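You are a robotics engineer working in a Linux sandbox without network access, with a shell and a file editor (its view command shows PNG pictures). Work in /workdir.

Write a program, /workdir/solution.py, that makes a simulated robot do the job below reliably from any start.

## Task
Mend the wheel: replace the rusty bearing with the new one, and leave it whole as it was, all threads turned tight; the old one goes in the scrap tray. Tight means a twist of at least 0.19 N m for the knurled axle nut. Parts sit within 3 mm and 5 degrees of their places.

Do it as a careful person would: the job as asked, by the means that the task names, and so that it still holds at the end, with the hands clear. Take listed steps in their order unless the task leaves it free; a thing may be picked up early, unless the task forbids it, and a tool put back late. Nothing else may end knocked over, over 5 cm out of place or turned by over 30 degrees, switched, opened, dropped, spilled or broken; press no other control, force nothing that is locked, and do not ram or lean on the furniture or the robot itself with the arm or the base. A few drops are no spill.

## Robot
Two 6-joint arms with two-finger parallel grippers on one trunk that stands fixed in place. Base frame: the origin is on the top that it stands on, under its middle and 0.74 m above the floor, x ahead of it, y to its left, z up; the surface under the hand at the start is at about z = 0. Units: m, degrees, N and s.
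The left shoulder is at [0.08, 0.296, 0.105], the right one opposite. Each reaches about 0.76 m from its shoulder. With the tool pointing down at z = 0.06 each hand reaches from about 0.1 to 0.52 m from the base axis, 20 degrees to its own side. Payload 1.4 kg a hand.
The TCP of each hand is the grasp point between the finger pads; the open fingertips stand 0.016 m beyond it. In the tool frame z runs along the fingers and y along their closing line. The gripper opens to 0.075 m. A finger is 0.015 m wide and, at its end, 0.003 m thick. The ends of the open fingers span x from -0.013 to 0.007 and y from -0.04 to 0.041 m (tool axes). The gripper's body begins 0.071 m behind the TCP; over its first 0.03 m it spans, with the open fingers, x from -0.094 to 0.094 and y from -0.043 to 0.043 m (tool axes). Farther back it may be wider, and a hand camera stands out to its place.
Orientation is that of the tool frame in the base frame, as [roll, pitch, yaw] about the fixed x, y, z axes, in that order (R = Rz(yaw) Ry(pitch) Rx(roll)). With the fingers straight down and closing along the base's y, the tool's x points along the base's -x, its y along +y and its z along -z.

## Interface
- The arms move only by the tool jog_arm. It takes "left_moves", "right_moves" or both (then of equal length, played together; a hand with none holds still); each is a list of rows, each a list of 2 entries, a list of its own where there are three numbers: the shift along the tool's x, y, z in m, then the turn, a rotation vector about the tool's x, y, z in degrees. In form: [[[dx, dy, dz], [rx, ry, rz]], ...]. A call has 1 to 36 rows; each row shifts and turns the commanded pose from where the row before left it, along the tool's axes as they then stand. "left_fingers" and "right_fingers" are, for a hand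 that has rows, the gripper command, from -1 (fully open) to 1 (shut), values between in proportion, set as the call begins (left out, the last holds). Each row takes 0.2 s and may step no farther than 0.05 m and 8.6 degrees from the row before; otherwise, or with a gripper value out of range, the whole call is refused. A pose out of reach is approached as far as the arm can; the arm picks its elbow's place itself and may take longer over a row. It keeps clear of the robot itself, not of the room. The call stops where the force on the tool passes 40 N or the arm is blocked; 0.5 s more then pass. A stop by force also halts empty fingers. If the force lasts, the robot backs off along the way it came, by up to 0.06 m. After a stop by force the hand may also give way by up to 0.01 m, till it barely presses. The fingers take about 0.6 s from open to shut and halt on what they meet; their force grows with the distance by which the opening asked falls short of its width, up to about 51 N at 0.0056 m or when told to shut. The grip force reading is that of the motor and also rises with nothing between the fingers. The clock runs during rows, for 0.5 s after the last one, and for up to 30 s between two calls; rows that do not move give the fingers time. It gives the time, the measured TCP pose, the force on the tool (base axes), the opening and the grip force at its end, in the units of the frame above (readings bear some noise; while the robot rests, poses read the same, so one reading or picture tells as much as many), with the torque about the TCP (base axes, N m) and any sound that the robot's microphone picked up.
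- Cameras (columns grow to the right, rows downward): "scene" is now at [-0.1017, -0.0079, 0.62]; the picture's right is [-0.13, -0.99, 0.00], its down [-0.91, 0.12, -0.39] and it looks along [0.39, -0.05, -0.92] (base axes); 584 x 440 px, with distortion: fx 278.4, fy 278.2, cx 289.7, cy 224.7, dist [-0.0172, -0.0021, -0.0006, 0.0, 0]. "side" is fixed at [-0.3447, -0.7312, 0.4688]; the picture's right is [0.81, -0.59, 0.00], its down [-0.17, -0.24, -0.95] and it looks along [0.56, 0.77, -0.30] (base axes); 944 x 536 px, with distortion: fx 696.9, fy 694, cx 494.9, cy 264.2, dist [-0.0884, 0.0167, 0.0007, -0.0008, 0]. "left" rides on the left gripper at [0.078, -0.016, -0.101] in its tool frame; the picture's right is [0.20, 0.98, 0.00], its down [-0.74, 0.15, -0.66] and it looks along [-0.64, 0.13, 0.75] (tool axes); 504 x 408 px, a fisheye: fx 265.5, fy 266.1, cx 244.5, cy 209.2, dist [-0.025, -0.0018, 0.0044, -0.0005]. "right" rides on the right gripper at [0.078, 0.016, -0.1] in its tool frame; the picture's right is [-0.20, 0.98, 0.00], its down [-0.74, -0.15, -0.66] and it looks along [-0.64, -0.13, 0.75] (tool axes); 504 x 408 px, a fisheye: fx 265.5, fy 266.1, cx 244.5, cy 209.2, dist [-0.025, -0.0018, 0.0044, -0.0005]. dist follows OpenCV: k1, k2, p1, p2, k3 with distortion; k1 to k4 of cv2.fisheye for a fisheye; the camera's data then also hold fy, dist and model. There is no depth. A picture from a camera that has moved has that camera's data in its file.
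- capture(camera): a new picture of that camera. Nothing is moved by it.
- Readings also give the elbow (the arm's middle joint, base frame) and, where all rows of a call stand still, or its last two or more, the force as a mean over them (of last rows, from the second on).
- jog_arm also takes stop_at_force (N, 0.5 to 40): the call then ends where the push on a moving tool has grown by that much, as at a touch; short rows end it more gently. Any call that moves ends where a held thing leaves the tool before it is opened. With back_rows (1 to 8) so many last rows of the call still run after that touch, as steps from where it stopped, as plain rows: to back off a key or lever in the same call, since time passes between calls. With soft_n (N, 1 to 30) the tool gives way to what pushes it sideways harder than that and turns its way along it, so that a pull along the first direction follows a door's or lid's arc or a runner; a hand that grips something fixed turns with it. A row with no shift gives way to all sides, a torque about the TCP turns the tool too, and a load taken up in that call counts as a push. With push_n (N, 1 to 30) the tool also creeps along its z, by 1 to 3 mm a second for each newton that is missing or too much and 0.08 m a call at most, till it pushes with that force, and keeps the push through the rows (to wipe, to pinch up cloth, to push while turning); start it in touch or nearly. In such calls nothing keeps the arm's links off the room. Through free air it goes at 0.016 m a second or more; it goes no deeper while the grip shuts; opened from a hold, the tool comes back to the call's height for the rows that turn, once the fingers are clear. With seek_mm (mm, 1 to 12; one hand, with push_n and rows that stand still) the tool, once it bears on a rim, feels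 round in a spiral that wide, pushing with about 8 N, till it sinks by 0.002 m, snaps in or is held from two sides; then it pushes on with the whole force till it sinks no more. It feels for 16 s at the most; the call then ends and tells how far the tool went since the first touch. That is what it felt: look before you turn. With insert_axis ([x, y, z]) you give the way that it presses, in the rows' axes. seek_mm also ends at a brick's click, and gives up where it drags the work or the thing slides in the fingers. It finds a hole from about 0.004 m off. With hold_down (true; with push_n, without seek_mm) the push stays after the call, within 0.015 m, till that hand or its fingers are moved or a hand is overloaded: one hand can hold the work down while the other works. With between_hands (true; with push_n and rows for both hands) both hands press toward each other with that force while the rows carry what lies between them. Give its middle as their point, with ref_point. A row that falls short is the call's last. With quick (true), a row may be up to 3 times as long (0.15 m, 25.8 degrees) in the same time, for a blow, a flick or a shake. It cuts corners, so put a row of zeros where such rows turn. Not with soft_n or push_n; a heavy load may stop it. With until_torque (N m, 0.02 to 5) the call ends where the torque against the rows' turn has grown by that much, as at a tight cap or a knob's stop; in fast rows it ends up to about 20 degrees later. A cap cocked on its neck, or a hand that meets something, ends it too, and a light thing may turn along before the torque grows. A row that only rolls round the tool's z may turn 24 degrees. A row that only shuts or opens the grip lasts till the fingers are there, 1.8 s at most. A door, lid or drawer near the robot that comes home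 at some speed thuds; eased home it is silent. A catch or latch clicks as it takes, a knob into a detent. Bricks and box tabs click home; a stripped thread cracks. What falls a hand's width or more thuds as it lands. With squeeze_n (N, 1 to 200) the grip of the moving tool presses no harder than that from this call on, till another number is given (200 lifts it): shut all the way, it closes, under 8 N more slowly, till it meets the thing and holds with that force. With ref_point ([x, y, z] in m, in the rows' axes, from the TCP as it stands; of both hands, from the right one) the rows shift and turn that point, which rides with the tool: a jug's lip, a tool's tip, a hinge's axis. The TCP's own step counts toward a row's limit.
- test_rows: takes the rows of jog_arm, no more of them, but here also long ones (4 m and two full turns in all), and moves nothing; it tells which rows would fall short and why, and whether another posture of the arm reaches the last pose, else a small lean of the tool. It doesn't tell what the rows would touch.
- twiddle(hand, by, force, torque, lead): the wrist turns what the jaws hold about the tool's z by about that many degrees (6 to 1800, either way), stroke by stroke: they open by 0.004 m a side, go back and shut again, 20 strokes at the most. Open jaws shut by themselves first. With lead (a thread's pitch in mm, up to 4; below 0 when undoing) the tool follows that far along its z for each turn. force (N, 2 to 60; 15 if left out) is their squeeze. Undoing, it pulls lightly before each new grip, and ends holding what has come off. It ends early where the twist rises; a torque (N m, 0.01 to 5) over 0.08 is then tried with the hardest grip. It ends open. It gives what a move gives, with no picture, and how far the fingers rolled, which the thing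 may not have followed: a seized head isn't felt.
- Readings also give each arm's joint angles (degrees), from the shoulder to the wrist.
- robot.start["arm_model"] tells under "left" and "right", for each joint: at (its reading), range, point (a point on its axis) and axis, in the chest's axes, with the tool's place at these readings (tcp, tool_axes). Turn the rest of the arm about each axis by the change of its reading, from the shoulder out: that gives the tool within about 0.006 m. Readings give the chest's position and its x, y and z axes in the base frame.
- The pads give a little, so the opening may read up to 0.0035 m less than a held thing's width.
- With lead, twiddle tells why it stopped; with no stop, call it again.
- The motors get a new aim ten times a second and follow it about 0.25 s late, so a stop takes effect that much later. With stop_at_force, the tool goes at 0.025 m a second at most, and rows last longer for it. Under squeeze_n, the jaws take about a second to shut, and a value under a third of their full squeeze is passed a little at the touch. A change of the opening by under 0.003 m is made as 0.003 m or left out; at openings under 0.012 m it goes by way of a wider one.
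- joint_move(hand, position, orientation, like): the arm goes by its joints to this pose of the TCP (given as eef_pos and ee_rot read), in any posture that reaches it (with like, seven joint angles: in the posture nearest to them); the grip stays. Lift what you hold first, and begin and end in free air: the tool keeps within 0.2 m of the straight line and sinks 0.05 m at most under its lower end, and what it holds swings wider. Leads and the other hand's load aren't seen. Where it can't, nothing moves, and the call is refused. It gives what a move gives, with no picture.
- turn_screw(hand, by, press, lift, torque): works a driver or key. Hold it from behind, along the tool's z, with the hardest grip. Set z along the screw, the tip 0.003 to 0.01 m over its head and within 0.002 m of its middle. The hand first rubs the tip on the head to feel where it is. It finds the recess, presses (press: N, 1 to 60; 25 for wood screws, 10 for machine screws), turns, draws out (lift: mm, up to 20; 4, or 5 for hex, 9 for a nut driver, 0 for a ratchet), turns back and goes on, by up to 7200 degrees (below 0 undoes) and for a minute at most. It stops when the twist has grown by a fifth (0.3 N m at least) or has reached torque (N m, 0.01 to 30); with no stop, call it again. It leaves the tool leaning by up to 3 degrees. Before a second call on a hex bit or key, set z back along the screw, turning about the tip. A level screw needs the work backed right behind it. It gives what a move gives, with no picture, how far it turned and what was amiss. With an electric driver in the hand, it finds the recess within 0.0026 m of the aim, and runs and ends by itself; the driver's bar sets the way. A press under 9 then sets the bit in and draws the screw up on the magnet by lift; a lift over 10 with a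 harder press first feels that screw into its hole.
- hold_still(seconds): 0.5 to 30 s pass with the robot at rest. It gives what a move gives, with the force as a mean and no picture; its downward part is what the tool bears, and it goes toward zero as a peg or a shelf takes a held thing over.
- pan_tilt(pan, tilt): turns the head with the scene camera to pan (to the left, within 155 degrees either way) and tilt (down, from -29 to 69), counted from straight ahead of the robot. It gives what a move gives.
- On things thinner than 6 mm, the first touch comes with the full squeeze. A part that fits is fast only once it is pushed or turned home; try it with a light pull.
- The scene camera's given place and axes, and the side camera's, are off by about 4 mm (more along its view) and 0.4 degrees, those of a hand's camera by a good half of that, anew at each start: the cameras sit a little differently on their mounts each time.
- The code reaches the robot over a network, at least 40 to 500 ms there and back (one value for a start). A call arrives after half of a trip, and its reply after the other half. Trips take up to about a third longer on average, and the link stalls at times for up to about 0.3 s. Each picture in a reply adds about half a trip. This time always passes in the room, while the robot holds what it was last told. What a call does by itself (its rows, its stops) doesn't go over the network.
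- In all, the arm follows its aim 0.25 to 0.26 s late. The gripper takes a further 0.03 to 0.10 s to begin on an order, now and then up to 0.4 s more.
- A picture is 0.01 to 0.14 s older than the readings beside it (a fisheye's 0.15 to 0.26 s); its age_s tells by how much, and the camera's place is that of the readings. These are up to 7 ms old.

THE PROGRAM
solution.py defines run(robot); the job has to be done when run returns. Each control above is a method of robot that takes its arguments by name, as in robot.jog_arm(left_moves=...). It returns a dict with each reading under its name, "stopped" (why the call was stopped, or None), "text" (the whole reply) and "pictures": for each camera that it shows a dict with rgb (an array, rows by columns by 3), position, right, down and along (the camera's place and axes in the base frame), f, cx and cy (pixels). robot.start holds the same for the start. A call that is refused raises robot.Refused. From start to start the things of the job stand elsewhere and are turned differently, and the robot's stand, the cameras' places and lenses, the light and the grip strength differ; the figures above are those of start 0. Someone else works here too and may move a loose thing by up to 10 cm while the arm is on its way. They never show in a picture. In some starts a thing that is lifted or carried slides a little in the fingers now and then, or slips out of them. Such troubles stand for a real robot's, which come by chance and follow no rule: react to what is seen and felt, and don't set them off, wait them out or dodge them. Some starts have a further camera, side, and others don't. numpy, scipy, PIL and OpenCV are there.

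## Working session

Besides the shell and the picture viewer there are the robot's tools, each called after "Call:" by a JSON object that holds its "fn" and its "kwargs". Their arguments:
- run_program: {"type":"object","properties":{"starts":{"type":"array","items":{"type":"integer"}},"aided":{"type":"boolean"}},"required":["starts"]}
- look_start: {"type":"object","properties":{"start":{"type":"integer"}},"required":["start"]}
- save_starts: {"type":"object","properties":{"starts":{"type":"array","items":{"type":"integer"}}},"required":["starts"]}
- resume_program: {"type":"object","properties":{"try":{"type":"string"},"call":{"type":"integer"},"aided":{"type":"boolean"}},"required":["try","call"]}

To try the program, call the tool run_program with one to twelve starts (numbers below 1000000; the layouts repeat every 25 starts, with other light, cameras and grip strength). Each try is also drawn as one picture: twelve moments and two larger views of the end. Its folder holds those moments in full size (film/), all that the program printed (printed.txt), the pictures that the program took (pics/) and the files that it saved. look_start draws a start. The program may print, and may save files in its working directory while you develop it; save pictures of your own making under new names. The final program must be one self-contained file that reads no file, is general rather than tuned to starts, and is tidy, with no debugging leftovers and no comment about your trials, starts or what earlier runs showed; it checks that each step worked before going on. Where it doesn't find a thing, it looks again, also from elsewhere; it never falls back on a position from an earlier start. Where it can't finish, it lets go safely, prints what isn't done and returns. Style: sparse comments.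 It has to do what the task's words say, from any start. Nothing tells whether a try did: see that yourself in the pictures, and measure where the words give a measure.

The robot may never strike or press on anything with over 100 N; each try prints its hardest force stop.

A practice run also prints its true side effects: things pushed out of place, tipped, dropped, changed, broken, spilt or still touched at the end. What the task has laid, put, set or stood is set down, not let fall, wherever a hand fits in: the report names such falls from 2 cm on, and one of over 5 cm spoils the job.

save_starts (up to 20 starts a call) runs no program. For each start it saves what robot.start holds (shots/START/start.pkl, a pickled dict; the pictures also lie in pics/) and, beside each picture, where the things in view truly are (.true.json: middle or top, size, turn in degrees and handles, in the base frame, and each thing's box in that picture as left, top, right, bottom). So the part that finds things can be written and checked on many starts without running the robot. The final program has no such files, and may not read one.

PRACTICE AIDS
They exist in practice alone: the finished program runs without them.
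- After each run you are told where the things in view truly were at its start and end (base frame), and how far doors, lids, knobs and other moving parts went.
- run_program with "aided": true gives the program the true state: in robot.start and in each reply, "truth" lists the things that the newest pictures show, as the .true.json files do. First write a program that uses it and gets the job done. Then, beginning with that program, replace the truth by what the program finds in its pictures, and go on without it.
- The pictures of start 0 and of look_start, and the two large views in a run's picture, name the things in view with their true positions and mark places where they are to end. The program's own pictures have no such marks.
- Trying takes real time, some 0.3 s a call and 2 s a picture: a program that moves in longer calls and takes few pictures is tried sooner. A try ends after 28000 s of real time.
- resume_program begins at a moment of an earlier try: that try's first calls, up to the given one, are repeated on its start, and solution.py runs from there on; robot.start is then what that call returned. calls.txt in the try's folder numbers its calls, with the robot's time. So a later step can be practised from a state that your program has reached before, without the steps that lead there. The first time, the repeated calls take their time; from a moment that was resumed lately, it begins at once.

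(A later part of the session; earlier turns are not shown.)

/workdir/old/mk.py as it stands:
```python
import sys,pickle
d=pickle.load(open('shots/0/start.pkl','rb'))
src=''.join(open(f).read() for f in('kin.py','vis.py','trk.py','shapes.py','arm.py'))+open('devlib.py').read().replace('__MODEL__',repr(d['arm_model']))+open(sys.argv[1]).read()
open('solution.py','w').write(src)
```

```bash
            body = seen.carried(p, R)
            H = np.vstack([J[:3] + np.cross(J[3:].T, body.centre - p).T, np.cross(J[3:].T, body.axis).T[:2]])
            miss = np.r_[known.centre - body.centre, (known.axis - body.axis)[:2]]
            K = spread @ H.T @ np.linalg.inv(H @ spread @ H.T + noise)
            self.offset = start + K @ (miss + H @ (self.offset - start))
        self.spread, self.learnt_at = (np.eye(6) - K @ H) @ spread, self.q
        return seen.carried(*self.pose)


E
cat > src/e_job.py <<'E'
# The job

CLEAR = 0.16
THREAD_TOP = 0.128
FOUND = 0.42


class Job:
    def __init__(self, robot):
        self.robot = robot
        self.left, self.right = Arm(robot, 'left'), Arm(robot, 'right')
        self.stack = [RUSTY, WHEEL, OUTER, COLLAR, NUT, CAP]
        self.place = {}
        self.axle = self.tray = self.leaflet = self.floor = None
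        self.tilt, self.posture = {}, {}
        self.stroke, self.scene_gain = 0, 1.0

    # Keeping clear

    def clearance(self, balls, skip=()):
        """The least distance of the balls from the things around; these are upright, rounded boxes."""
        blocks = [(0 * UP, 0, (0, 0), 0.053, 0.06), (0 * UP, 0, (0, 0), 0.03, 0.7)]
        blocks += [(arm.base, 0, (0, 0), 0.057, 0.16) for arm in (self.left, self.right)]
        blocks += [(foot, 0, (0, 0), part.shape.radius, foot[2] + part.shape.height)
                   for part, foot in self.place.items() if part not in skip]
        if self.axle is not None and AXLE not in skip:
            blocks += [(self.axle, 0, (0, 0), 0.07, 0.008), (self.axle, 0, (0, 0), 0.012, AXLE.height)]
        if self.tray:
            middle, yaw = self.tray
            blocks += [(middle + TRAY_HALF[i % 2] * toward(yaw + 90 * i), yaw + 90 * i, (0, TRAY_HALF[1 - i % 2]), 0.005, TRAY_RIM)
                       for i in range(4)]
        P, distances = balls[:, :3], [self.off_leaflet(balls[:, :3]) - 0.012]
        for middle, yaw, half, radius, top in blocks:
            beside = norm(np.maximum(np.abs((P - middle) @ np.c_[toward(yaw), toward(yaw + 90)]) - half, 0), axis=1) - radius
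            above = P[:, 2] - top
            distances.append(np.hypot(np.maximum(beside, 0), np.maximum(above, 0)) + np.minimum(np.maximum(beside, above), 0))
        return (np.min(distances, axis=0) - balls[:, 3]).min()

    def off_leaflet(self, P):
        if not self.leaflet:
            return np.ones(len(P))
        edge, yaw = self.leaflet
        behind, along, z = (P - edge) @ toward(yaw), (P - edge) @ toward(yaw + 90), P[:, 2]
        ahead = z * np.cos(LEAFLET_SLOPE) - behind * np.sin(LEAFLET_SLOPE)
        return np.max([ahead, np.abs(along) - LEAFLET_HALF, z - LEAFLET_TOP, behind - LEAFLET_DEPTH], axis=0)

    def travel(self, arm, pose, **options):
        """Goes to a pose by the first way that keeps clear of everything, else by the clearest."""
        goal = arm.solve(pose)
        if arm.chain.slack(goal) < 0:
            raise Trouble(f'the {arm.name} arm cannot reach that far')
        a, b = arm.heading(arm.pose[0]), arm.heading(pose[0])
        routes = [[]] + [[arm.solve(arm.perch(h, r)) for h in headings]
                         for headings in ([(a + b) / 2], [a], [b], [a, b]) for r in (0.21, 0.17, 0.26)]
        best = -np.inf, None
        for route in routes:
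            corners = np.array([arm.q, *route, goal])
            far = np.r_[0, np.cumsum(np.abs(np.diff(corners, axis=0)).max(1) + 1e-6)]
            path = np.array([np.interp(far[-1] * eased(np.degrees(far[-1]), 5.5), far, joint) for joint in corners.T]).T
            balls = [arm.balls(arm.chain.forward(q + arm.offset)[:2]) for q in (arm.q, *path)]
            room = [min(self.clearance(b), (b[:, 2] - b[:, 3]).min() - 0.02) for b in balls]
            if min(room) > best[0]:
                best = min(room), path
            if min(room) > min(0.022, room[0], room[-1]) - 0.003:
                break
        log('travel', arm.name, pose[0] * 1000, 'vias', len(route), 'room %.0f' % (best[0] * 1000))  #DEV
        arm.drive(list(best[1]), free=True, **options)

    def rest(self, arm):
        self.travel(arm, arm.perch(60 if arm is self.left else 0))

    def best_hand(self, arm, hold, foot, tilt, opening, lift, skip=(), yaws=range(-130, 131, 10)):
        """The orientation in which the hand has most room there and can rise by lift; with that room."""
        best = -np.inf, None, None
        for yaw in yaws:
            R = tool(arm.heading(foot) + yaw, tilt)
            low, high = (stand(hold, foot + z * UP, R) for z in (0, lift))
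            slack = arm.slack(low, high)
            if slack > 2:
                room = min(self.clearance(arm.balls(pose, opening), skip) for pose in (low, high))
                score = min(room, 0.025) + 0.0004 * min(slack, 12) - 0.00002 * abs(yaw)
                best = max(best, (score, room, R), key=lambda option: option[0])
        if best[2] is None:
            raise Trouble(f'the {arm.name} hand cannot get to {foot.round(2)}')
        return best[1:]

    # Finding things

    def overview(self, pan=0):
        self.robot.pan_tilt(pan=pan, tilt=66)
        pic = self.robot.capture(camera='scene')['pictures']['scene']
        table = Plan(View(pic), 0.2 * toward(pan), 0.25, 0.01)
        return View(pic, balance(np.median(table.rgb[table.seen > 0], axis=0), WOOD))

    def survey(self):
        for pan in (0, -30, 30):
            view = self.overview(pan)
            score, foot = Plan(view, 0.25 * toward(pan) + 0.09 * UP, 0.45, 0.002).rounds(WHEEL.shape, 1)[0]
            if score > 0.45 and self.axle is None:
                self.axle = foot
            self.see_tray(view, 0.25 * toward(pan), 0.55)
            if self.axle is not None and self.tray:
                break
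        else:
            raise Trouble('the wheel and the scrap tray were not both found')
        self.place = {part: self.axle + part.seat * UP for part in self.stack}
        behind = Plan(view, np.array([self.axle[0] + 0.52, self.axle[1], 0]), 0.5, 0.005)
        score, middle, yaw = behind.oblong(STEEL, (0.015, LEAFLET_HALF), (0.03, 0, 0.03), range(-44, 45, 2))
        if score > 0.45:
            self.leaflet = middle - 0.015 * toward(yaw), yaw
        for foot in self.candidates(view, SPARE, self.axle, 0.5)[:1]:
            self.place[SPARE] = foot
        log('survey', self.axle * 1000, self.tray, self.leaflet, self.place.get(SPARE))  #DEV

    def see_tray(self, view, near, half):
        plan = Plan(view, near * LEVEL + 0.034 * UP, half, 0.004)
        score, middle, yaw = plan.oblong(GOLD, TRAY_HALF, (0.02,) * 3, range(0, 180, 6))
        log('  tray %.2f' % score, middle * 1000, yaw)  #DEV
        if score > 0.4:
            self.tray = middle, yaw
        return score > 0.4

    def in_tray(self, foot):
        middle, yaw = self.tray
        return (np.abs((foot - middle) @ np.c_[toward(yaw), toward(yaw + 90)]) < TRAY_HALF - 0.005).all()

    def candidates(self, view, part, near, half):
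        """Places on the table that look like the part and are not taken by something else."""
        plan = Plan(view, near * LEVEL + 0.85 * part.shape.height * UP, half, 0.002)
        others = [foot * LEVEL for other, foot in self.place.items() if other is not part] + [self.axle]
        return [foot for score, foot in plan.rounds(part.shape, 5)
                if score > 0.12 and norm(foot - others, axis=1).min() > 0.025 and self.off_leaflet(foot[None])[0] > 0]

    def assembly(self, without=None):
        shapes = [(part.shape, self.place[part][2]) for part in self.stack if part is not without]
        return Body([(AXLE, 0.0)] + shapes, self.axle)

    def surroundings(self, arm):
        return [Body([(STAND, 0.0)], self.axle)] + ([arm.held] if arm.part else [])

    def sight_axle(self, arm, wide=False):
        """Corrects the arm by what is on the axle."""
        view, seen = arm.look(), self.assembly()
        if wide:
            seen.foot = Plan(view, self.axle + 0.09 * UP, 0.16, 0.002).rounds(WHEEL.shape, 1)[0][1]
        quality = track(view, seen, self.surroundings(arm), reaches=(24, 12, 6, 3, 2, 2)[0 if wide else 1:], lean=6)
        log_fit('axle', quality, seen, self.assembly())  #DEV
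        if quality > FOUND:
            arm.learn(seen, self.assembly())
        return quality > FOUND

    def sight_on_axle(self, arm, part, heights):
        """Looks for the part at about these heights on the axle; notes where it is."""
        view, below = arm.look(), self.assembly(without=part)
        for z in heights:
            seen, base = part.body(self.axle + z * UP), self.assembly(without=part)
            if WHEEL in self.stack and part is not WHEEL and track(view, base, [seen]) > FOUND:
                log_fit('base', 1, base, below)  #DEV
                seen = part.body(base.at(z), base.axis)
            else:
                base = below
            quality = track(view, seen, [base, *self.surroundings(arm)], loose=0.004, lean=2)
            foot = frame(base.axis).T @ (seen.centre - base.foot) - seen.middle * UP
            log('  on axle', part.name, 'q=%.2f' % quality, foot * 1000, 'seat', part.seat * 1000, 'lean %.1f' % seen.lean)  #DEV
            if quality > FOUND and norm(foot[:2]) < 0.007:
                if abs(foot[2] - part.seat) < (0.0025 if base is not below else 0.004):
                    foot = part.seat * UP
                self.place[part] = self.axle + max(foot[2], part.seat) * UP
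                if part not in self.stack:
                    self.stack.append(part)
                return True
        return False

    def sight_loose(self, arm, part, near):
        """Looks for the part on the table; notes where it is, and corrects the arm's height and lean by it."""
        view = arm.look()
        for foot in sorted(self.candidates(view, part, near, 0.22)[:3], key=lambda foot: norm(foot - near) > 0.03):
            level = TRAY_FLOOR * self.in_tray(foot)
            seen = part.body(foot + level * UP)
            quality = track(view, seen, lean=3)
            log_fit(part.name, quality, seen, part.body(near))  #DEV
            if quality > FOUND and abs(seen.foot[2]) < 0.025 and seen.lean < 12:
                seen = arm.learn(seen, part.body(seen.centre * LEVEL + level * UP), play=0.1)
                self.place[part] = seen.centre * LEVEL + level * UP
                return True
        return False

    def search(self, arm, part, near):
        """Looks for a part that is not where it was thought to be, from more and more places."""
        if part in self.stack:
            self.stack.remove(part)
        self.place.pop(part, None)
        if norm((near - self.axle)[:2]) < 0.09 and part.seat >= max([0] + [other.seat for other in self.stack]):
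            self.over_axle(arm)
            if self.sight_on_axle(arm, part, (part.seat, part.seat + 0.008, 0.112, THREAD_TOP)):
                return
        arm.work_at('table')
        if self.peer(arm, part, near):
            return
        self.rest(arm)
        spots = self.candidates(self.overview(arm.heading(near) * 0.4), part, near, 0.45)[:3]
        for spot in spots + [near + r * toward(a) for r in (0.14, 0.28) for a in range(0, 360, 60)]:
            if self.peer(arm, part, spot):
                return
        raise Trouble(f'the {part.name} was not found')

    def peer(self, arm, part, spot):
        heading, radius = arm.heading(spot), np.clip(norm((spot - arm.base)[:2]), 0.17, 0.4)
        for z, tilt in ((0.11, 5), (0.15, 10), (0.2, 20)):
            pose = arm.base + radius * toward(heading) + z * UP, tool(heading, tilt)
            if abs(heading) < 125 and pose[0][1] > -0.42 and arm.slack(pose) > 2 and self.clearance(arm.balls(pose)) > 0.025:
                self.travel(arm, pose)
                return self.sight_loose(arm, part, spot * LEVEL)
        return False

    def parking_spot(self, arm, part):
        """The nearest bare piece of table that leaves room for the part and the hand."""
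        plan, bare = self.floor
        reach = part.shape.radius + 0.02
        share = plan.mean(bare, norm(level_grid(reach, plan.step), axis=-1) < reach).ravel()
        best = -np.inf, None
        for heading in range(20, 116, 5):
            for radius in (0.24, 0.27, 0.3, 0.21, 0.33):
                foot = arm.base + radius * toward(heading)
                hand = arm.balls(stand(arm.hold, foot, tool(heading, self.tilt[arm.name])), part.opening)
                room = min(self.clearance(hand) - 0.025, self.clearance(np.r_[foot, part.shape.radius][None]) - 0.04)
                score = min(room, 0) + 0.1 * min(share[norm(plan.points - foot, axis=-1).argmin()] - 0.97, 0)
                if score >= 0:
                    return foot
                best = max(best, (score, foot), key=lambda option: option[0])
        return best[1]

    # Taking and putting

    def at_axle(self, arm, hold, z, turn=0.0):
        return stand(hold, self.axle + z * UP, rotv(np.radians(turn) * UP) @ self.posture[arm.name])

    def over_axle(self, arm, **options):
        arm.work_at('axle')
        tips = max([AXLE.height] + [self.place[part][2] + part.shape.height for part in self.stack]) + 0.02
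        hold, z = (arm.hold, CLEAR) if arm.part else (pinch(COLLAR, self.tilt[arm.name]), tips)
        self.travel(arm, self.at_axle(arm, hold, z), **options)

    def close_on(self, arm, part, foot):
        """Shuts the fingers on the part; a wrong width shows that they missed it."""
        arm.fingers(0)
        log('  grip', part.name, 'gap %.1f' % (arm.gap * 1000), arm.reply[arm.name + '_grasp_force'], true_place(arm, part))  #DEV
        if abs(arm.gap - part.width) > 0.004:
            arm.fingers(part.opening)
            return False
        hold = part.body(foot).within(*arm.pose)
        axis = unit(hold.axis * [1, 0, 1])
        arm.part, arm.hold = part, part.body(hold.at(part.grip) * [1, 0, 1] - part.grip * axis, axis)
        return True

    def check_hold(self, arm):
        """Looks whether the part has shifted in the fingers."""
        seen = arm.held
        quality = track(arm.look(), seen, reaches=(12, 6, 3, 2, 2), loose=0.004, lean=4)
        log_fit('hold', quality, seen.within(*arm.pose), arm.hold)  #DEV
        if quality > FOUND:
            sure = 1 / (1 + np.degrees(np.sqrt(seen.spread[3, 3] + seen.spread[4, 4])) ** 2 / 4)
            seen = seen.within(*arm.pose)
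            turned = np.degrees(norm(seen.axis - arm.hold.axis))
            axis = unit((arm.hold.axis + (1 if turned > 6 else sure) * (seen.axis - arm.hold.axis)) * [1, 0, 1])
            arm.hold = arm.part.body(seen.centre - seen.middle * axis, axis)

    def take_off(self, arm, part):
        hold = pinch(part, self.tilt[arm.name])
        self.over_axle(arm, opening=WIDEST)
        if not self.sight_axle(arm) or not self.sight_on_axle(arm, part, (self.place[part][2], THREAD_TOP, 0.112)):
            return self.search(arm, part, self.axle)
        z = self.place[part][2]
        arm.move(self.at_axle(arm, hold, z + 0.022), step=0.012, free=True)
        self.sight_axle(arm)
        for higher in (0, 0.003, -0.003):
            arm.move(self.at_axle(arm, hold, z + higher), step=0.006, opening=part.opening)
            if self.close_on(arm, part, self.place[part]):
                break
        else:
            raise Trouble(f'the fingers missed the {part.name}')
        if part is NUT:
            self.unscrew(arm, hold)
        arm.load = part.weight
        self.stack.remove(part)
        del self.place[part]
        arm.move(self.at_axle(arm, arm.hold, CLEAR), step=0.008)
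        if arm.held.foot[2] < AXLE.height + 0.003:
            raise Trouble(f'the {part.name} is stuck on the axle')

    def pick_up(self, arm, part):
        arm.work_at('table')
        tilt, was = self.tilt[arm.name], self.place[part]
        hold = pinch(part, tilt)
        room, R = self.best_hand(arm, hold, was, tilt, part.opening, 0.07, [part])
        log('pick up', part.name, 'room %.0f' % (room * 1000))  #DEV
        self.travel(arm, stand(hold, was + 0.07 * UP, R), opening=WIDEST)
        if not self.sight_loose(arm, part, was):
            return self.search(arm, part, was)
        if norm(self.place[part] - was) > 0.025:
            return
        was = self.place[part]
        arm.move(stand(hold, was + 0.028 * UP, R), free=True)
        if not self.sight_loose(arm, part, was) or norm(self.place[part] - was) > 0.012:
            return arm.rise(0.1)
        arm.move(stand(hold, self.place[part], R), step=0.007, opening=part.opening)
        if self.close_on(arm, part, self.place[part]):
            arm.load = part.weight
            del self.place[part]
        arm.rise(0.11, step=0.012)

    def take(self, arm, part):
        for _ in range(6):
            if part not in self.place:
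                self.search(arm, part, (self.axle + arm.base) / 2)
            (self.take_off if part in self.stack else self.pick_up)(arm, part)
            if arm.part:
                return self.check_hold(arm)
        raise Trouble(f'the {part.name} could not be picked up')

    def set_down(self, arm, hold, foot, R, opening):
        arm.move(stand(hold, foot + 0.014 * UP, R), step=0.012, free=True)
        for depth in (0.004, 0.009, 0.014, 0.019, 0.024):
            pose = stand(hold, foot - depth * UP, R)
            arm.move(pose, step=0.004)
            if arm.pose[0][2] - pose[0][2] > 0.004:
                break
        log('  set down', arm.held.foot * 1000, 'depth', depth, true_place(arm, arm.part))  #DEV
        self.place[arm.part] = arm.held.centre * LEVEL + foot[2] * UP
        arm.let_go(opening)
        arm.rise(0.11)

    def park(self, arm, part):
        arm.work_at('table')
        foot = self.parking_spot(arm, part)
        R = tool(arm.heading(foot), self.tilt[arm.name])
        self.travel(arm, stand(arm.hold, foot + 0.06 * UP, R))
        self.check_hold(arm)
        self.set_down(arm, arm.hold, foot, R, part.opening)
        if not self.sight_loose(arm, part, self.place[part]):
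            self.search(arm, part, foot)

    def scrap(self, arm, part):
        """The hand comes down steeply between the tray's walls, so the bearing touches down on its edge."""
        arm.work_at('table')
        tilt, opening = -8, part.width + 0.014
        axis = tool(0, tilt).T @ UP
        hold = part.body(arm.hold.at(0.008) - 0.014 * axis, axis)
        for _ in range(4):
            foot = self.tray[0] + TRAY_FLOOR * UP
            R = self.best_hand(arm, hold, foot, tilt, opening, 0.1)[1]
            self.travel(arm, stand(hold, foot + 0.1 * UP, R))
            if not self.see_tray(arm.look(), foot, 0.25):
                self.rest(arm)
                self.see_tray(self.overview(-20), foot, 0.5)
            elif norm((self.tray[0] - foot)[:2]) < 0.025:
                break
        else:
            raise Trouble('the scrap tray was not found')
        foot = self.tray[0] + TRAY_FLOOR * UP
        self.set_down(arm, hold, foot, R, opening)
        self.see_tray(arm.look(), foot, 0.25)
        if not self.sight_loose(arm, part, foot):
            self.search(arm, part, foot)

    def stir(self, arm, z, radius):
        """Moves the held part round in a small circle while it bears down."""
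        p, R = self.at_axle(arm, arm.hold, z)
        ways = [toward(a) * min(1, a / 90, (540 - a) / 90) for a in range(30, 541, 30)]
        arm.follow([(p + radius * way, rotv(0.02 * np.cross(UP, way)) @ R) for way in ways])

    def feed(self, arm, end):
        """Lowers the held part along the axle, feeling round where it catches."""
        z = arm.held.foot[2]
        while z > end:
            z = max(end, z - (0.011 if z > 0.1 or z < end + 0.02 else 0.02))
            arm.move(self.at_axle(arm, arm.hold, z), step=0.005)
            log('  feed %.0f' % (z * 1000), (arm.held.foot - self.axle) * 1000, true_place(arm, arm.part))  #DEV
            for radius in (0.002, 0.004, 0.006, None):
                if arm.held.foot[2] < z + 0.0045:
                    break
                if radius is None:
                    raise Trouble(f'the {arm.part.name} catches on the axle')
                self.stir(arm, max(z, arm.held.foot[2] - 0.006), radius)
                arm.move(self.at_axle(arm, arm.hold, z), step=0.005)
                log('  stirred', radius, (arm.held.foot - self.axle) * 1000, true_place(arm, arm.part))  #DEV

    def put_on(self, arm, part):
        self.over_axle(arm)
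        self.check_hold(arm)
        arm.move(self.at_axle(arm, arm.hold, AXLE.height + 0.008), step=0.005, free=True)
        if WHEEL in self.stack:
            self.sight_axle(arm)
        arm.heard = ''
        if part is NUT:
            self.screw_on(arm)
        elif part is CAP:
            self.feed(arm, part.seat + 0.001)
            self.press_home(arm)
        else:
            self.feed(arm, part.seat)
            self.stir(arm, part.seat - 0.004, 0.002)
        arm.let_go(part.opening)
        self.stack.append(part)
        self.place[part] = self.axle + part.seat * UP
        hold = pinch(part, self.tilt[arm.name])
        if part is NUT:
            self.swing(arm, hold, 0, part.seat)
        arm.move(self.at_axle(arm, hold, part.seat + 0.03), step=0.01, opening=WIDEST)
        found = self.sight_on_axle(arm, part, (part.seat, part.seat + 0.008))
        arm.move(self.at_axle(arm, pinch(COLLAR, self.tilt[arm.name]), 0.17), step=0.012)
        if not found:
            self.search(arm, part, self.axle)

    def press_home(self, arm):
        for force in (12, 18, 24, 30):
            if 'snap' in arm.heard or 'click' in arm.heard:
                return
            arm.move(self.at_axle(arm, arm.hold, CAP.seat), push=force)
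            log('  press', force, arm.heard, true_place(arm, CAP))  #DEV
        arm.move(self.at_axle(arm, arm.hold, CAP.seat))
        if self.lifts(arm, 0.005):
            raise Trouble('the cap does not snap on')

    # The nut

    def turn_of(self, arm):
        return np.degrees(logr(arm.pose[1] @ self.posture[arm.name].T)[2])

    def swing(self, arm, hold, turn, z, pitch=0.0, **options):
        """Turns the hand about the axle to the angle turn, along a thread that starts at the height z."""
        start = self.turn_of(arm)
        turns = (turn - start) * eased(abs(turn - start), 15 if options.get('quick') else 7.5)
        return arm.follow([self.at_axle(arm, hold, z + pitch * a / 360, start + a) for a in turns], **options)

    def lifts(self, arm, height=0.007):
        """Whether the held part follows a light pull."""
        p, R = arm.pose
        arm.move((p + height * UP, R), step=0.004)
        log('  pull %.1f' % ((arm.pose[0][2] - p[2]) * 1000), 'twist %.2f' % arm.twist, true_place(arm, arm.part))  #DEV
        return arm.pose[0][2] - p[2] > 0.55 * height

    def regrip(self, arm, hold, turn):
        arm.let_go(0.062)
        self.swing(arm, hold, turn, self.place[NUT][2], quick=True)
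        if not self.close_on(arm, NUT, self.place[NUT]):
            raise Trouble('the fingers missed the nut')

    def turn_nut(self, arm, hold, turn, **options):
        start = self.turn_of(arm)
        finished = self.swing(arm, hold, turn, self.place[NUT][2], PITCH, **options)
        z = self.place[NUT][2] + PITCH * (self.turn_of(arm) - start) / 360
        self.place[NUT] = self.axle + np.clip(z, NUT.seat, THREAD_TOP) * UP
        log('  turned %.0f' % (self.turn_of(arm) - start), 'twist %.2f' % arm.twist, (arm.held.foot - self.axle) * 1000)  #DEV
        return finished

    def unscrew(self, arm, hold):
        for _ in range(int(10 * 180 / self.stroke)):
            if self.lifts(arm):
                return self.swing(arm, arm.hold, 0, THREAD_TOP + 0.008)
            self.regrip(arm, hold, -self.stroke)
            self.turn_nut(arm, hold, self.stroke)
        arm.let_go(NUT.opening)
        raise Trouble('the nut does not come off')

    def screw_on(self, arm):
        hover, bearing_down = THREAD_TOP + 0.007, THREAD_TOP - 0.004
        self.feed(arm, hover)
        for attempt in range(4):
            self.swing(arm, arm.hold, self.stroke, hover)
            arm.move(self.at_axle(arm, arm.hold, bearing_down, self.stroke), step=0.004)
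            log('  on thread', (arm.held.foot - self.axle) * 1000, true_place(arm, NUT))  #DEV
            self.swing(arm, arm.hold, -self.stroke, bearing_down - 0.002 * attempt, PITCH, until_torque=0.25)
            if not self.lifts(arm):
                break
            self.swing(arm, arm.hold, 0, hover)
            self.check_hold(arm)
            self.sight_axle(arm)
        else:
            raise Trouble('the nut does not take the thread')
        self.stack.append(NUT)
        self.place[NUT] = self.axle + (THREAD_TOP - PITCH / 2) * UP
        hold = pinch(NUT, self.tilt[arm.name])
        for _ in range(int(9 * 180 / self.stroke)):
            self.regrip(arm, hold, self.stroke)
            if not self.turn_nut(arm, hold, -self.stroke, until_torque=0.25) or arm.twist > 0.28:
                if self.tighten(arm, hold):
                    return self.stack.remove(NUT)
        arm.let_go(NUT.opening)
        raise Trouble('the nut does not get tight')

    def tighten(self, arm, hold):
        """Turns on by small steps until the twist felt is well above what is asked for and the wrist's friction."""
        turn, most = self.turn_of(arm), 0.0
        for step in range(1, 7):
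            arm.move(self.at_axle(arm, hold, self.place[NUT][2], turn - 1.7 * step))
            log('  tighten %.1f twist %.2f' % (self.turn_of(arm) - turn, arm.twist), true_place(arm, NUT))  #DEV
            most = max(most, arm.twist)
            if most > 0.42:
                break
        return most > 0.33

    # The steps

    def prepare(self):
        for arm in (self.left, self.right):
            views = [arm.hand_view(self.robot.start['pictures'][arm.name])] if arm.gap > 0.074 else []
            arm.anchor()
            p, R = arm.pose
            arm.move((p + 0.04 * unit(arm.base - p * LEVEL) + 0.02 * UP, R), opening=WIDEST)
            for heading in (0, 60) if arm is self.left else (30, 0):
                self.travel(arm, arm.perch(heading))
                views.append(arm.glance())
            arm.check_camera(views)
        self.survey()
        plan = Plan(self.left.look(), self.left.base + 0.15 * toward(60), 0.35, 0.004)
        colour = tint(cv2.blur(plan.rgb, (3, 3)))
        self.floor = plan, (np.abs(colour - np.median(colour[plan.seen > 0], axis=0)) < 0.075).all(-1)
        self.choose_postures()
        for arm in (self.right, self.left):
            for z in (0.195, 0.175):
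                self.travel(arm, self.highest(arm, z))
                if not self.sight_axle(arm, wide=z > 0.19):
                    raise Trouble(f'the {arm.name} hand camera does not see the wheel')
            if arm is self.right:
                self.rest(arm)

    def highest(self, arm, z):
        hold = pinch(COLLAR, self.tilt[arm.name])
        poses = [self.at_axle(arm, hold, z - 0.004 * i) for i in range(6)]
        return next((pose for pose in poses if arm.slack(pose) > 2), poses[-1])

    def choose_postures(self):
        """The left hand leans out just enough to lift the wheel off. The right one leans so that the axle
        passes between its body and its camera when it reaches down to the lower bearing."""
        arm, heading = self.left, self.left.heading(self.axle)
        tilts = [t for t in range(13, 37, 2) if arm.slack(stand(pinch(WHEEL, t), self.axle + CLEAR * UP, tool(heading, t))) > 4]
        if not tilts:
            raise Trouble('the wheel is out of reach')
        self.tilt = {'left': tilts[0], 'right': -25}
        self.posture['left'] = tool(heading, tilts[0])
        hold = pinch(NUT, tilts[0])
        self.stroke = next((a for a in range(95, 30, -5)
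                            if arm.slack(*(self.at_axle(arm, hold, THREAD_TOP + 0.01, s * (a + 8)) for s in (-1, 1))) > 3), 30)
        self.posture['right'] = self.best_hand(self.right, pinch(RUSTY, -25), self.axle + RUSTY.seat * UP, -25, WIDEST, 0.145,
                                               [AXLE, *self.stack], range(-130, -99, 5))[1]
        log('postures', self.tilt, self.stroke)  #DEV

    def done(self, part, put):
        if part not in self.place:
            return False
        if put == self.put_on:
            return part in self.stack and self.place[part][2] <= part.seat
        if put == self.scrap:
            return part not in self.stack and self.in_tray(self.place[part])
        return part not in self.stack and norm((self.place[part] - self.axle)[:2]) > 0.2

    def shift(self, arm, part, put):
        """Takes the part from wherever it is and puts it, again and again until that is seen to have worked."""
        lost = None
        for _ in range(6):
            try:
                if lost is not None:
                    near, lost = lost, None
                    self.search(arm, part, near)
                    if part not in (NUT, CAP) and self.done(part, put):
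                        return
                if not arm.part:
                    self.take(arm, part)
                put(arm, part)
                if self.done(part, put):
                    return
            except (Trouble, self.robot.Refused) as trouble:
                print(f'{part.name}: {trouble}')
                if isinstance(trouble, Slipped):
                    lost = arm.held.foot
                    arm.let_go(WIDEST)
                self.back_off(arm)
        raise Trouble(f'the {part.name} could not be put in its place')

    def back_off(self, arm):
        if arm.part in self.stack:
            arm.let_go(arm.part.opening)
        try:
            arm.rise(0.21 if arm.part is WHEEL else 0.19, step=0.008)
            arm.anchor()
        except (Trouble, self.robot.Refused) as trouble:
            print(trouble)

    def steps(self):
        left, right, parts = self.left, self.right, [CAP, NUT, COLLAR, OUTER, WHEEL]
        steps = [('finding the parts', self.prepare)]
        steps += [(f'taking off the {part.name}', self.shift, left, part, self.park) for part in parts]
        steps += [('making room', self.rest, left),
                  ('scrapping the rusty bearing', self.shift, right, RUSTY, self.scrap),
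                  ('fitting the new bearing', self.shift, right, SPARE, self.put_on),
                  ('making room', self.rest, right)]
        steps += [(f'fitting the {part.name}', self.shift, left, part, self.put_on) for part in parts[::-1]]
        return steps + [('clearing the hands', self.rest, left)]

    def give_up(self):
        for arm in (self.left, self.right):
            try:
                if arm.part:
                    (self.park if arm is self.left else self.scrap)(arm, arm.part)
                self.rest(arm)
            except (Trouble, self.robot.Refused) as trouble:
                print(trouble)


def run(robot):
    job = Job(robot)
    steps = job.steps()
    for i, (name, action, *arguments) in enumerate(steps):
        if skip_step(job, i, name): continue  #DEV
        try:
            action(*arguments)
        except (Trouble, robot.Refused) as trouble:
            print(f'Stopped: {trouble}. Not done: {", ".join(step[0] for step in steps[i:])}.')
            return job.give_up()
    print('The wheel is mended.')
E
cat > src/z_dev.py <<'E'


import pickle, time, base64
np.set_printoptions(precision=1, suppress=True, linewidth=220)
DEV = dict(calls=0, pics=0, clock=0.0, truth=[], t0=time.time(), resume=__RESUME__, model=__MODEL__, stop=__STOP__)
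TRACKS = []
NAMES = {'rusty bearing': 'rusty', 'new bearing': 'bearing', 'outer bearing': 'bearing', 'wheel': 'sack truck wheel', 'collar': 'spacer', 'nut': 'knurled', 'cap': 'hub cap'}
PARTS = {p.name: p for p in (RUSTY, SPARE, WHEEL, OUTER, COLLAR, NUT, CAP)}
SHAPES = {id(p.shape): p.name for p in PARTS.values()}
SHAPES.update({id(AXLE): 'axle', id(STAND): 'stand'})


def log(*a):
    print('%4.0f' % DEV['clock'], *a)


def log_fit(tag, q, seen, known):
    log('  fit', tag, 'q=%.2f' % q, (seen.centre - known.centre) * 1000, np.degrees((seen.axis - known.axis)[:2]), 'pic', DEV['pics'])


def note(arm, reply):
    extra = [l for l in reply['text'].split('\n') if not l.startswith(('left_', 'right_', 'chest', 'head', 'clock')) and 'allow a turn' not in l and l.strip()]
    if extra: log('  !!', *extra, 'gap %.1f' % (arm.gap * 1000))
    if arm.part and abs(arm.gap - DEV.get('gap', 0)) > 0.0005 and DEV.get('part') is arm.part: log('  gap change %.1f -> %.1f' % (DEV['gap'] * 1000, arm.gap * 1000), reply[arm.name + '_grasp_force'])
    DEV['gap'], DEV['part'] = arm.gap, arm.part


def true_place(arm, part):
    if not DEV['truth']: return ''
    arm.robot.capture(camera=arm.name)
    T = [t for t in DEV['truth'] if t['name'].startswith(NAMES[part.name]) and 'centre' in t]
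    if not T: return 'TRUE ?'
    t = min(T, key=lambda t: norm(np.array(t['centre']) - arm.pose[0]))
    return 'TRUE %s t%s y%.0f' % (((np.array(t['centre']) - part.shape.height / 2 * UP) * 1000).round().astype(int), t['tilt'], t['yaw'])


def pack(b):
    return [(SHAPES[id(s)], z) for s, z in b.shapes], b.foot.copy(), b.axis.copy()


def trace(view, body, others, reaches, loose, lean):
    return dict(pic=DEV['pics'], eye=view.eye, R=view.R, hidden=np.packbits(view.hidden), gain=DEV.get('gain'), body=pack(body), others=[pack(o) for o in others], args=(reaches, loose, lean), truth=DEV['truth'])


class Spy:
    def __init__(self, robot):
        self.robot, self.Refused = robot, robot.Refused
        self.start = dict(robot.start)
        self.start.setdefault('arm_model', DEV['model'])

    def __getattr__(self, name):
        def call(**k):
            r = getattr(self.robot, name)(**k)
            DEV['calls'] += 1; DEV['pics'] += len(r.get('pictures') or {}); DEV['clock'] = r.get('clock', DEV['clock'])
            if r.get('pictures') and 'truth' in r: DEV['truth'] = r['truth']
            if name == 'capture' and k['camera'] in ('left', 'right'): DEV['gain'] = getattr(DEV['job'], k['camera']).gain
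            return r
        return call


def dump():
    import zlib
    open('tracks.pkl', 'wb').write(zlib.compress(pickle.dumps(TRACKS)))


def skip_step(job, i, name):
    DEV['job'] = job
    keys = ('offset', 'spread', 'site', 'sites', 'friction', 'gain', 'camera_shift', 'aim', 'lead', 'learnt_at')
    if DEV['resume']:
        s = pickle.loads(base64.b64decode(DEV['resume']))
        if i < s['step']: return True
        DEV['resume'] = None; DEV['calls'] = s['calls']
        for arm in (job.left, job.right): arm.__dict__.update(s[arm.name])
        job.__dict__.update(s['job']); job.stack = [PARTS[n] for n in s['stack']]; job.place = {PARTS[n]: f for n, f in s['place'].items()}
        if s['floor'] is not None:
            plan = Plan.__new__(Plan); centre, plan.step, seen, bare = s['floor']; plan.points = centre + level_grid(0.35, plan.step); plan.seen = np.float32(seen); job.floor = plan, bare
    if DEV['stop'] is not None and i >= DEV['stop']: return True
    s = dict(step=i, calls=DEV['calls'], stack=[p.name for p in job.stack], place={p.name: f for p, f in job.place.items()},
             job={k: v for k, v in job.__dict__.items() if k not in ('robot', 'left', 'right', 'stack', 'place', 'floor')},
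             floor=job.floor and (job.floor[0].points.mean((0, 1)), job.floor[0].step, job.floor[0].seen > 0, job.floor[1]))
    for arm in (job.left, job.right): s[arm.name] = {k: arm.__dict__[k] for k in keys}
    pickle.dump(s, open('ck%02d.pkl' % i, 'wb')); dump()
    log('=== step', i, name, 'call', DEV['calls'], 'real %.0f' % (time.time() - DEV['t0']))
    return False


_run = run


def run(robot):
    try:
        _run(Spy(robot))
    finally:
        dump()
        for arm in (DEV['job'].left, DEV['job'].right): print('friction', arm.name, (np.degrees(arm.friction) * 10).round().astype(int).tolist())
E
cat > mk.py <<'E'
"""mk.py final | dev [stop=N] [resume=runs/X/ckNN.pkl]"""
import sys,pickle,glob,base64
src=''.join(open(f).read() for f in sorted(glob.glob('src/[a-y]_*.py')))
if sys.argv[1]=='final':
    src=''.join(l for l in src.splitlines(True) if '#DEV' not in l)
else:
    o=dict(a.split('=') for a in sys.argv[2:]); res=None
    if 'resume' in o:
        b=open(o['resume'],'rb').read(); res=base64.b64encode(b).decode(); print('call',pickle.loads(b)['calls'])
    src+=open('src/z_dev.py').read().replace('__MODEL__',repr(pickle.load(open('shots/0/start.pkl','rb'))['arm_model'])).replace('__RESUME__',repr(res)).replace('__STOP__',o.get('stop','None'))
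open('solution.py','w').write(src); compile(src,'solution.py','exec'); print(len(src.splitlines()),'lines')
E
python3 mk.py dev stop=2; python3 -m pyflakes solution.py 2>&1 | head; python3 -c "
import pickle;d=pickle.load(open('shots/0/start.pkl','rb'));print(d.keys())"
```

```text
1383 lines
python3.13: No module named pyflakes
dict_keys(['stopped', 'text', 'clock', 'left_eef_pos', 'left_ee_rot', 'left_contact_force', 'left_moment', 'left_finger_gap', 'left_grasp_force', 'left_joint angles', 'left_elbow', 'right_eef_pos', 'right_ee_rot', 'right_contact_force', 'right_moment', 'right_finger_gap', 'right_grasp_force', 'right_joint angles', 'right_elbow', 'chest position', 'chest axes', 'head pan, tilt', 'pictures', 'arm_model'])
```

```bash
cd /workdir && ls && wc -l src/*.py && cat mk.py && cat src/a_geo.py src/b_parts.py
```

```text
arm.py
devlib.py
dv.py
fing.py
fing2.py
kin.py
lst.py
m.png
m2.png
mk.py
mont.py
obs.pkl
old
pics
reach.py
runs
shapes.py
shots
solution.py
src
start0
t_survey.py
top.py
trk.py
vis.py
z1.py
   95 src/a_geo.py
  121 src/b_parts.py
  205 src/c_see.py
  246 src/d_arm.py
  621 src/e_job.py
   95 src/z_dev.py
 1383 total
"""mk.py final | dev [stop=N] [resume=runs/X/ckNN.pkl]"""
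import sys,pickle,glob,base64
src=''.join(open(f).read() for f in sorted(glob.glob('src/[a-y]_*.py')))
if sys.argv[1]=='final':
    src=''.join(l for l in src.splitlines(True) if '#DEV' not in l)
else:
    o=dict(a.split('=') for a in sys.argv[2:]); res=None
    if 'resume' in o:
        b=open(o['resume'],'rb').read(); res=base64.b64encode(b).decode(); print('call',pickle.loads(b)['calls'])
    src+=open('src/z_dev.py').read().replace('__MODEL__',repr(pickle.load(open('shots/0/start.pkl','rb'))['arm_model'])).replace('__RESUME__',repr(res)).replace('__STOP__',o.get('stop','None'))
open('solution.py','w').write(src); compile(src,'solution.py','exec'); print(len(src.splitlines()),'lines')
"""Mends the sack truck wheel: strips the axle, swaps the rusty bearing and builds the stack up again."""
import cv2
import numpy as np
from scipy.spatial.transform import Rotation

UP = np.array([0.0, 0.0, 1.0])
LEVEL = np.array([1.0, 1.0, 0.0])
norm = np.linalg.norm


class Trouble(Exception):
    pass


class Slipped(Trouble):
    pass


# Geometry

def unit(v):
    return v / norm(v, axis=-1, keepdims=True)


def ramp(x, lo, hi):
    return np.clip((x - lo) / (hi - lo), 0, 1)


def rotv(v):
    return Rotation.from_rotvec(v).as_matrix()


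def logr(R):
    return Rotation.from_matrix(R).as_rotvec()


def toward(heading):
    return np.array([np.cos(np.radians(heading)), np.sin(np.radians(heading)), 0.0])


def frame(axis):
    x = unit(np.cross([0.0, 1.0, 0.0], axis) if abs(axis[1]) < 0.9 else np.cross(axis, UP))
    return np.column_stack([x, np.cross(axis, x), axis])


def tool(yaw, tilt):
    """Fingers down, the camera facing the heading yaw; tilt swings the fingers toward that heading."""
    return Rotation.from_euler('ZY', [yaw, 180 - tilt], degrees=True).as_matrix()


class Chain:
    def __init__(self, model, chest):
        self.used = [i for i, a in enumerate(model['axis']) if norm(a) > 0.5]
        self.at = np.radians(model['at'])[self.used]
        self.low, self.high = np.radians(model['range'])[self.used].T
        self.points = np.array(model['point'])[self.used] + chest
        self.axes = unit(np.array(model['axis'])[self.used])
        self.skews = [np.cross(np.eye(3), a) for a in self.axes]
        self.tcp = np.array(model['tcp']) + chest
        self.R = Rotation.from_matrix(np.array(model['tool_axes']).T).as_matrix()

    def forward(self, q):
        R, t, points, axes = np.eye(3), np.zeros(3), [], []
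        for p, a, K, d in zip(self.points, self.axes, self.skews, q - self.at):
            points.append(R @ p + t)
            axes.append(R @ a)
            S = np.eye(3) + np.sin(d) * K + (1 - np.cos(d)) * K @ K
            t = t + R @ (p - S @ p)
            R = R @ S
        p = R @ self.tcp + t
        return p, R @ self.R, np.vstack([np.cross(axes, p - points).T, np.transpose(axes)])

    def guess(self, p, R):
        d = p - 0.15 * R[:, 2] - 0.044 * R[:, 0] - self.points[0]
        heading = np.arctan2(d[1], d[0])
        twist = (np.arctan2(-R[0, 1], R[1, 1]) - heading + np.pi) % (2 * np.pi) - np.pi
        return np.r_[heading * np.sign(self.axes[0, 2]), np.radians([10, 105, 55, 90]), twist * np.sign(self.axes[5, 2])]

    def inverse(self, p, R, q):
        """Joint angles near q for a pose, whatever the joints' ranges; None if it is beyond the arm."""
        weight = np.array([1, 1, 1, 0.2, 0.2, 0.2])
        for _ in range(30):
            here, axes, J = self.forward(q)
            e = np.r_[p - here, logr(R @ axes.T)] * weight
            if norm(e) < 1e-5:
                return q
            J = J * weight[:, None]
            dq = np.linalg.solve(J.T @ J + 1e-4 * np.eye(6), J.T @ e)
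            q = q + dq * min(1, 0.4 / np.abs(dq).max())
        return None

    def slack(self, q):
        return -np.inf if q is None else np.degrees(np.minimum(q - self.low, self.high - q).min())


# The parts

RED, DARK, STEEL, BLUE, GOLD, GREEN, RUST, NONE, OUTSIDE = range(9)


class Shape:
    """A turned part; its outline is given as (radius, height, material of the face that follows) in mm."""

    def __init__(self, *outline):
        points = np.array(outline, float)
        self.a = points[:, :2] / 1000
        self.b = np.roll(self.a, -1, axis=0)
        self.material = points[:, 2].astype(int)
        self.radius, self.height = self.a.max(0)

    def cast(self, o, d):
        (r0, z0), (r1, z1) = self.a.T, self.b.T
        flat = z1 == z0
        k = (r1 - r0) / np.where(flat, 1, z1 - z0)
        dz = np.where(np.abs(d[:, 2:]) < 1e-9, 1e-9, d[:, 2:])
        dd, od, oo = (d[:, :2] ** 2).sum(1, keepdims=True), d[:, :2] @ o[:2, None], o[:2] @ o[:2]
        m = r0 + k * (o[2] - z0)
        A, B, C = dd - (k * dz) ** 2, od - m * k * dz, oo - m * m
        with np.errstate(invalid='ignore', divide='ignore'):
            root = np.sqrt(B * B - A * C)
            best = np.full(A.shape, np.inf)
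            for t in ((-B - root) / A, (-B + root) / A):
                z = o[2] + t * dz
                best = np.where(~flat & (t > 0) & ((z - z0) * (z - z1) <= 0), np.minimum(best, t), best)
            t = (z0 - o[2]) / dz
            r = np.sqrt(oo + 2 * t * od + t * t * dd)
            best = np.where(flat & (t > 0) & ((r - r0) * (r - r1) <= 0), t, best)
        return best.min(1), self.material[best.argmin(1)]

    def contour(self, eye, spacing):
        """Points and tangents of its circles and of its flanks' outlines as seen from eye."""
        P, T = [], []
        for (r0, z0), (r1, z1) in zip(self.a, self.b):
            if r0 > 0:
                a = np.linspace(0, 2 * np.pi, int(np.clip(2 * np.pi * r0 / spacing, 16, 120)), endpoint=False)
                P.append(np.c_[r0 * np.cos(a), r0 * np.sin(a), np.full(len(a), z0)])
                T.append(np.c_[-np.sin(a), np.cos(a), 0 * a])
            if abs(z1 - z0) > 0.002 and r0 > 0:
                c = (r0 + (r1 - r0) / (z1 - z0) * (eye[2] - z0)) / (norm(eye[:2]) + 1e-9)
                for side in (-1, 1) if abs(c) < 1 else ():
                    a = np.arctan2(eye[1], eye[0]) + side * np.arccos(c)
                    p0, p1 = (np.array([r * np.cos(a), r * np.sin(a), z]) for r, z in ((r0, z0), (r1, z1)))
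                    n = int(abs(z1 - z0) / spacing) + 1
                    P.append(p0 + np.outer(np.arange(n) + 0.5, p1 - p0) / n)
                    T.append(np.tile(unit(p1 - p0), (n, 1)))
        return np.vstack(P), np.vstack(T)


class Body:
    """Shapes on one axis, each with the height of its foot."""

    def __init__(self, shapes, foot, axis=UP):
        self.shapes, self.foot, self.axis = shapes, np.array(foot, float), np.array(axis, float)
        self.middle = max((z + 0.75 * s.height for s, z in shapes if s is not AXLE), default=0.0)
        self.spread = np.zeros((5, 5))

    def at(self, z):
        return self.foot + z * self.axis

    @property
    def centre(self):
        return self.at(self.middle)

    @property
    def lean(self):
        return np.degrees(np.arccos(np.clip(self.axis[2], -1, 1)))

    def carried(self, p, R):
        return Body(self.shapes, p + R @ self.foot, R @ self.axis)

    def within(self, p, R):
        return self.carried(-R.T @ p, R.T)

    def cast(self, eye, d):
        F = frame(self.axis)
        t, m = map(np.array, zip(*(s.cast((eye - self.at(z)) @ F, d @ F) for s, z in self.shapes)))
        return t.min(0), m[t.argmin(0), np.arange(len(d))]

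    def contour(self, eye, spacing):
        F = frame(self.axis)
        found = [(*s.contour((eye - self.at(z)) @ F, spacing), z) for s, z in self.shapes]
        return np.vstack([P @ F.T + self.at(z) for P, _, z in found]), np.vstack([T @ F.T for _, T, _ in found])


class Part:
    """seat: height of its foot on the axle; the pads take it at the height grip, where it is so wide."""

    def __init__(self, name, shape, seat, grip, width, weight=0.0):
        self.name, self.shape, self.seat, self.grip, self.width, self.weight = name, shape, seat, grip, width, weight
        self.opening = min(width + 0.026, 0.075)

    def body(self, foot, axis=UP):
        return Body([(self.shape, 0.0)], foot, axis)


AXLE = Shape((0, 143, STEEL), (5, 143, NONE), (5, 128, STEEL), (8, 128, NONE), (8, 119, NONE), (10, 117, NONE),
             (10, 34, NONE), (0, 34, NONE))
STAND = Shape((0, 34, GREEN), (18, 34, GREEN), (18, 8, GREEN), (48, 8, GREEN), (48, 0, GREEN), (0, 0, GREEN))
BEARING = Shape((10.5, 0, NONE), (10.5, 16, STEEL), (13, 16, BLUE), (18, 16, STEEL), (21, 16, NONE), (21, 0, STEEL))
RUSTY = Part('rusty bearing', Shape((10.5, 0, RUST), (10.5, 16, RUST), (21, 16, RUST), (21, 0, RUST)), 0.034, 0.0085, 0.041)
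SPARE = Part('new bearing', BEARING, 0.034, 0.009, 0.041)
WHEEL = Part('wheel', Shape(
    (21.5, 49, RED), (21.5, 56, RED), (27, 56, RED), (27, 31, RED), (55, 31, RED), (55, 46, RED), (61, 46, DARK),
    (72, 47, DARK), (78.5, 41, DARK), (80, 28, DARK), (78.5, 15, DARK), (72, 9, DARK), (61, 10, RED), (55, 10, RED),
    (55, 25, RED), (27, 25, RED), (27, 0, RED), (21.5, 0, RED), (21.5, 7, RED), (14, 7, RED), (14, 49, RED)),
    0.043, 0.043, 0.053, weight=5.2)
OUTER = Part('outer bearing', BEARING, 0.092, 0.0155, 0.041)
COLLAR = Part('collar', Shape((10.5, 0, DARK), (10.5, 10, DARK), (16, 10, DARK), (16, 0, DARK)), 0.108, 0.009, 0.031)
NUT = Part('nut', Shape((8, 0, GOLD), (8, 16, GOLD), (19, 16, GOLD), (20, 15, GOLD), (20, 4, GOLD), (16, 4, GOLD),
                        (16, 0, GOLD)), 0.119, 0.011, 0.039)
CAP = Part('cap', Shape((0, 18, RED), (11, 18, RED), (15, 15, RED), (15, 0, RED), (0, 0, RED)), 0.135, 0.0115, 0.029)
PITCH = 0.0015
TRAY_HALF, TRAY_RIM, TRAY_FLOOR = np.array([0.07, 0.05]), 0.036, 0.004
LEAFLET_HALF, LEAFLET_DEPTH, LEAFLET_TOP, LEAFLET_SLOPE = 0.21, 0.2, 0.265, np.radians(63)
```

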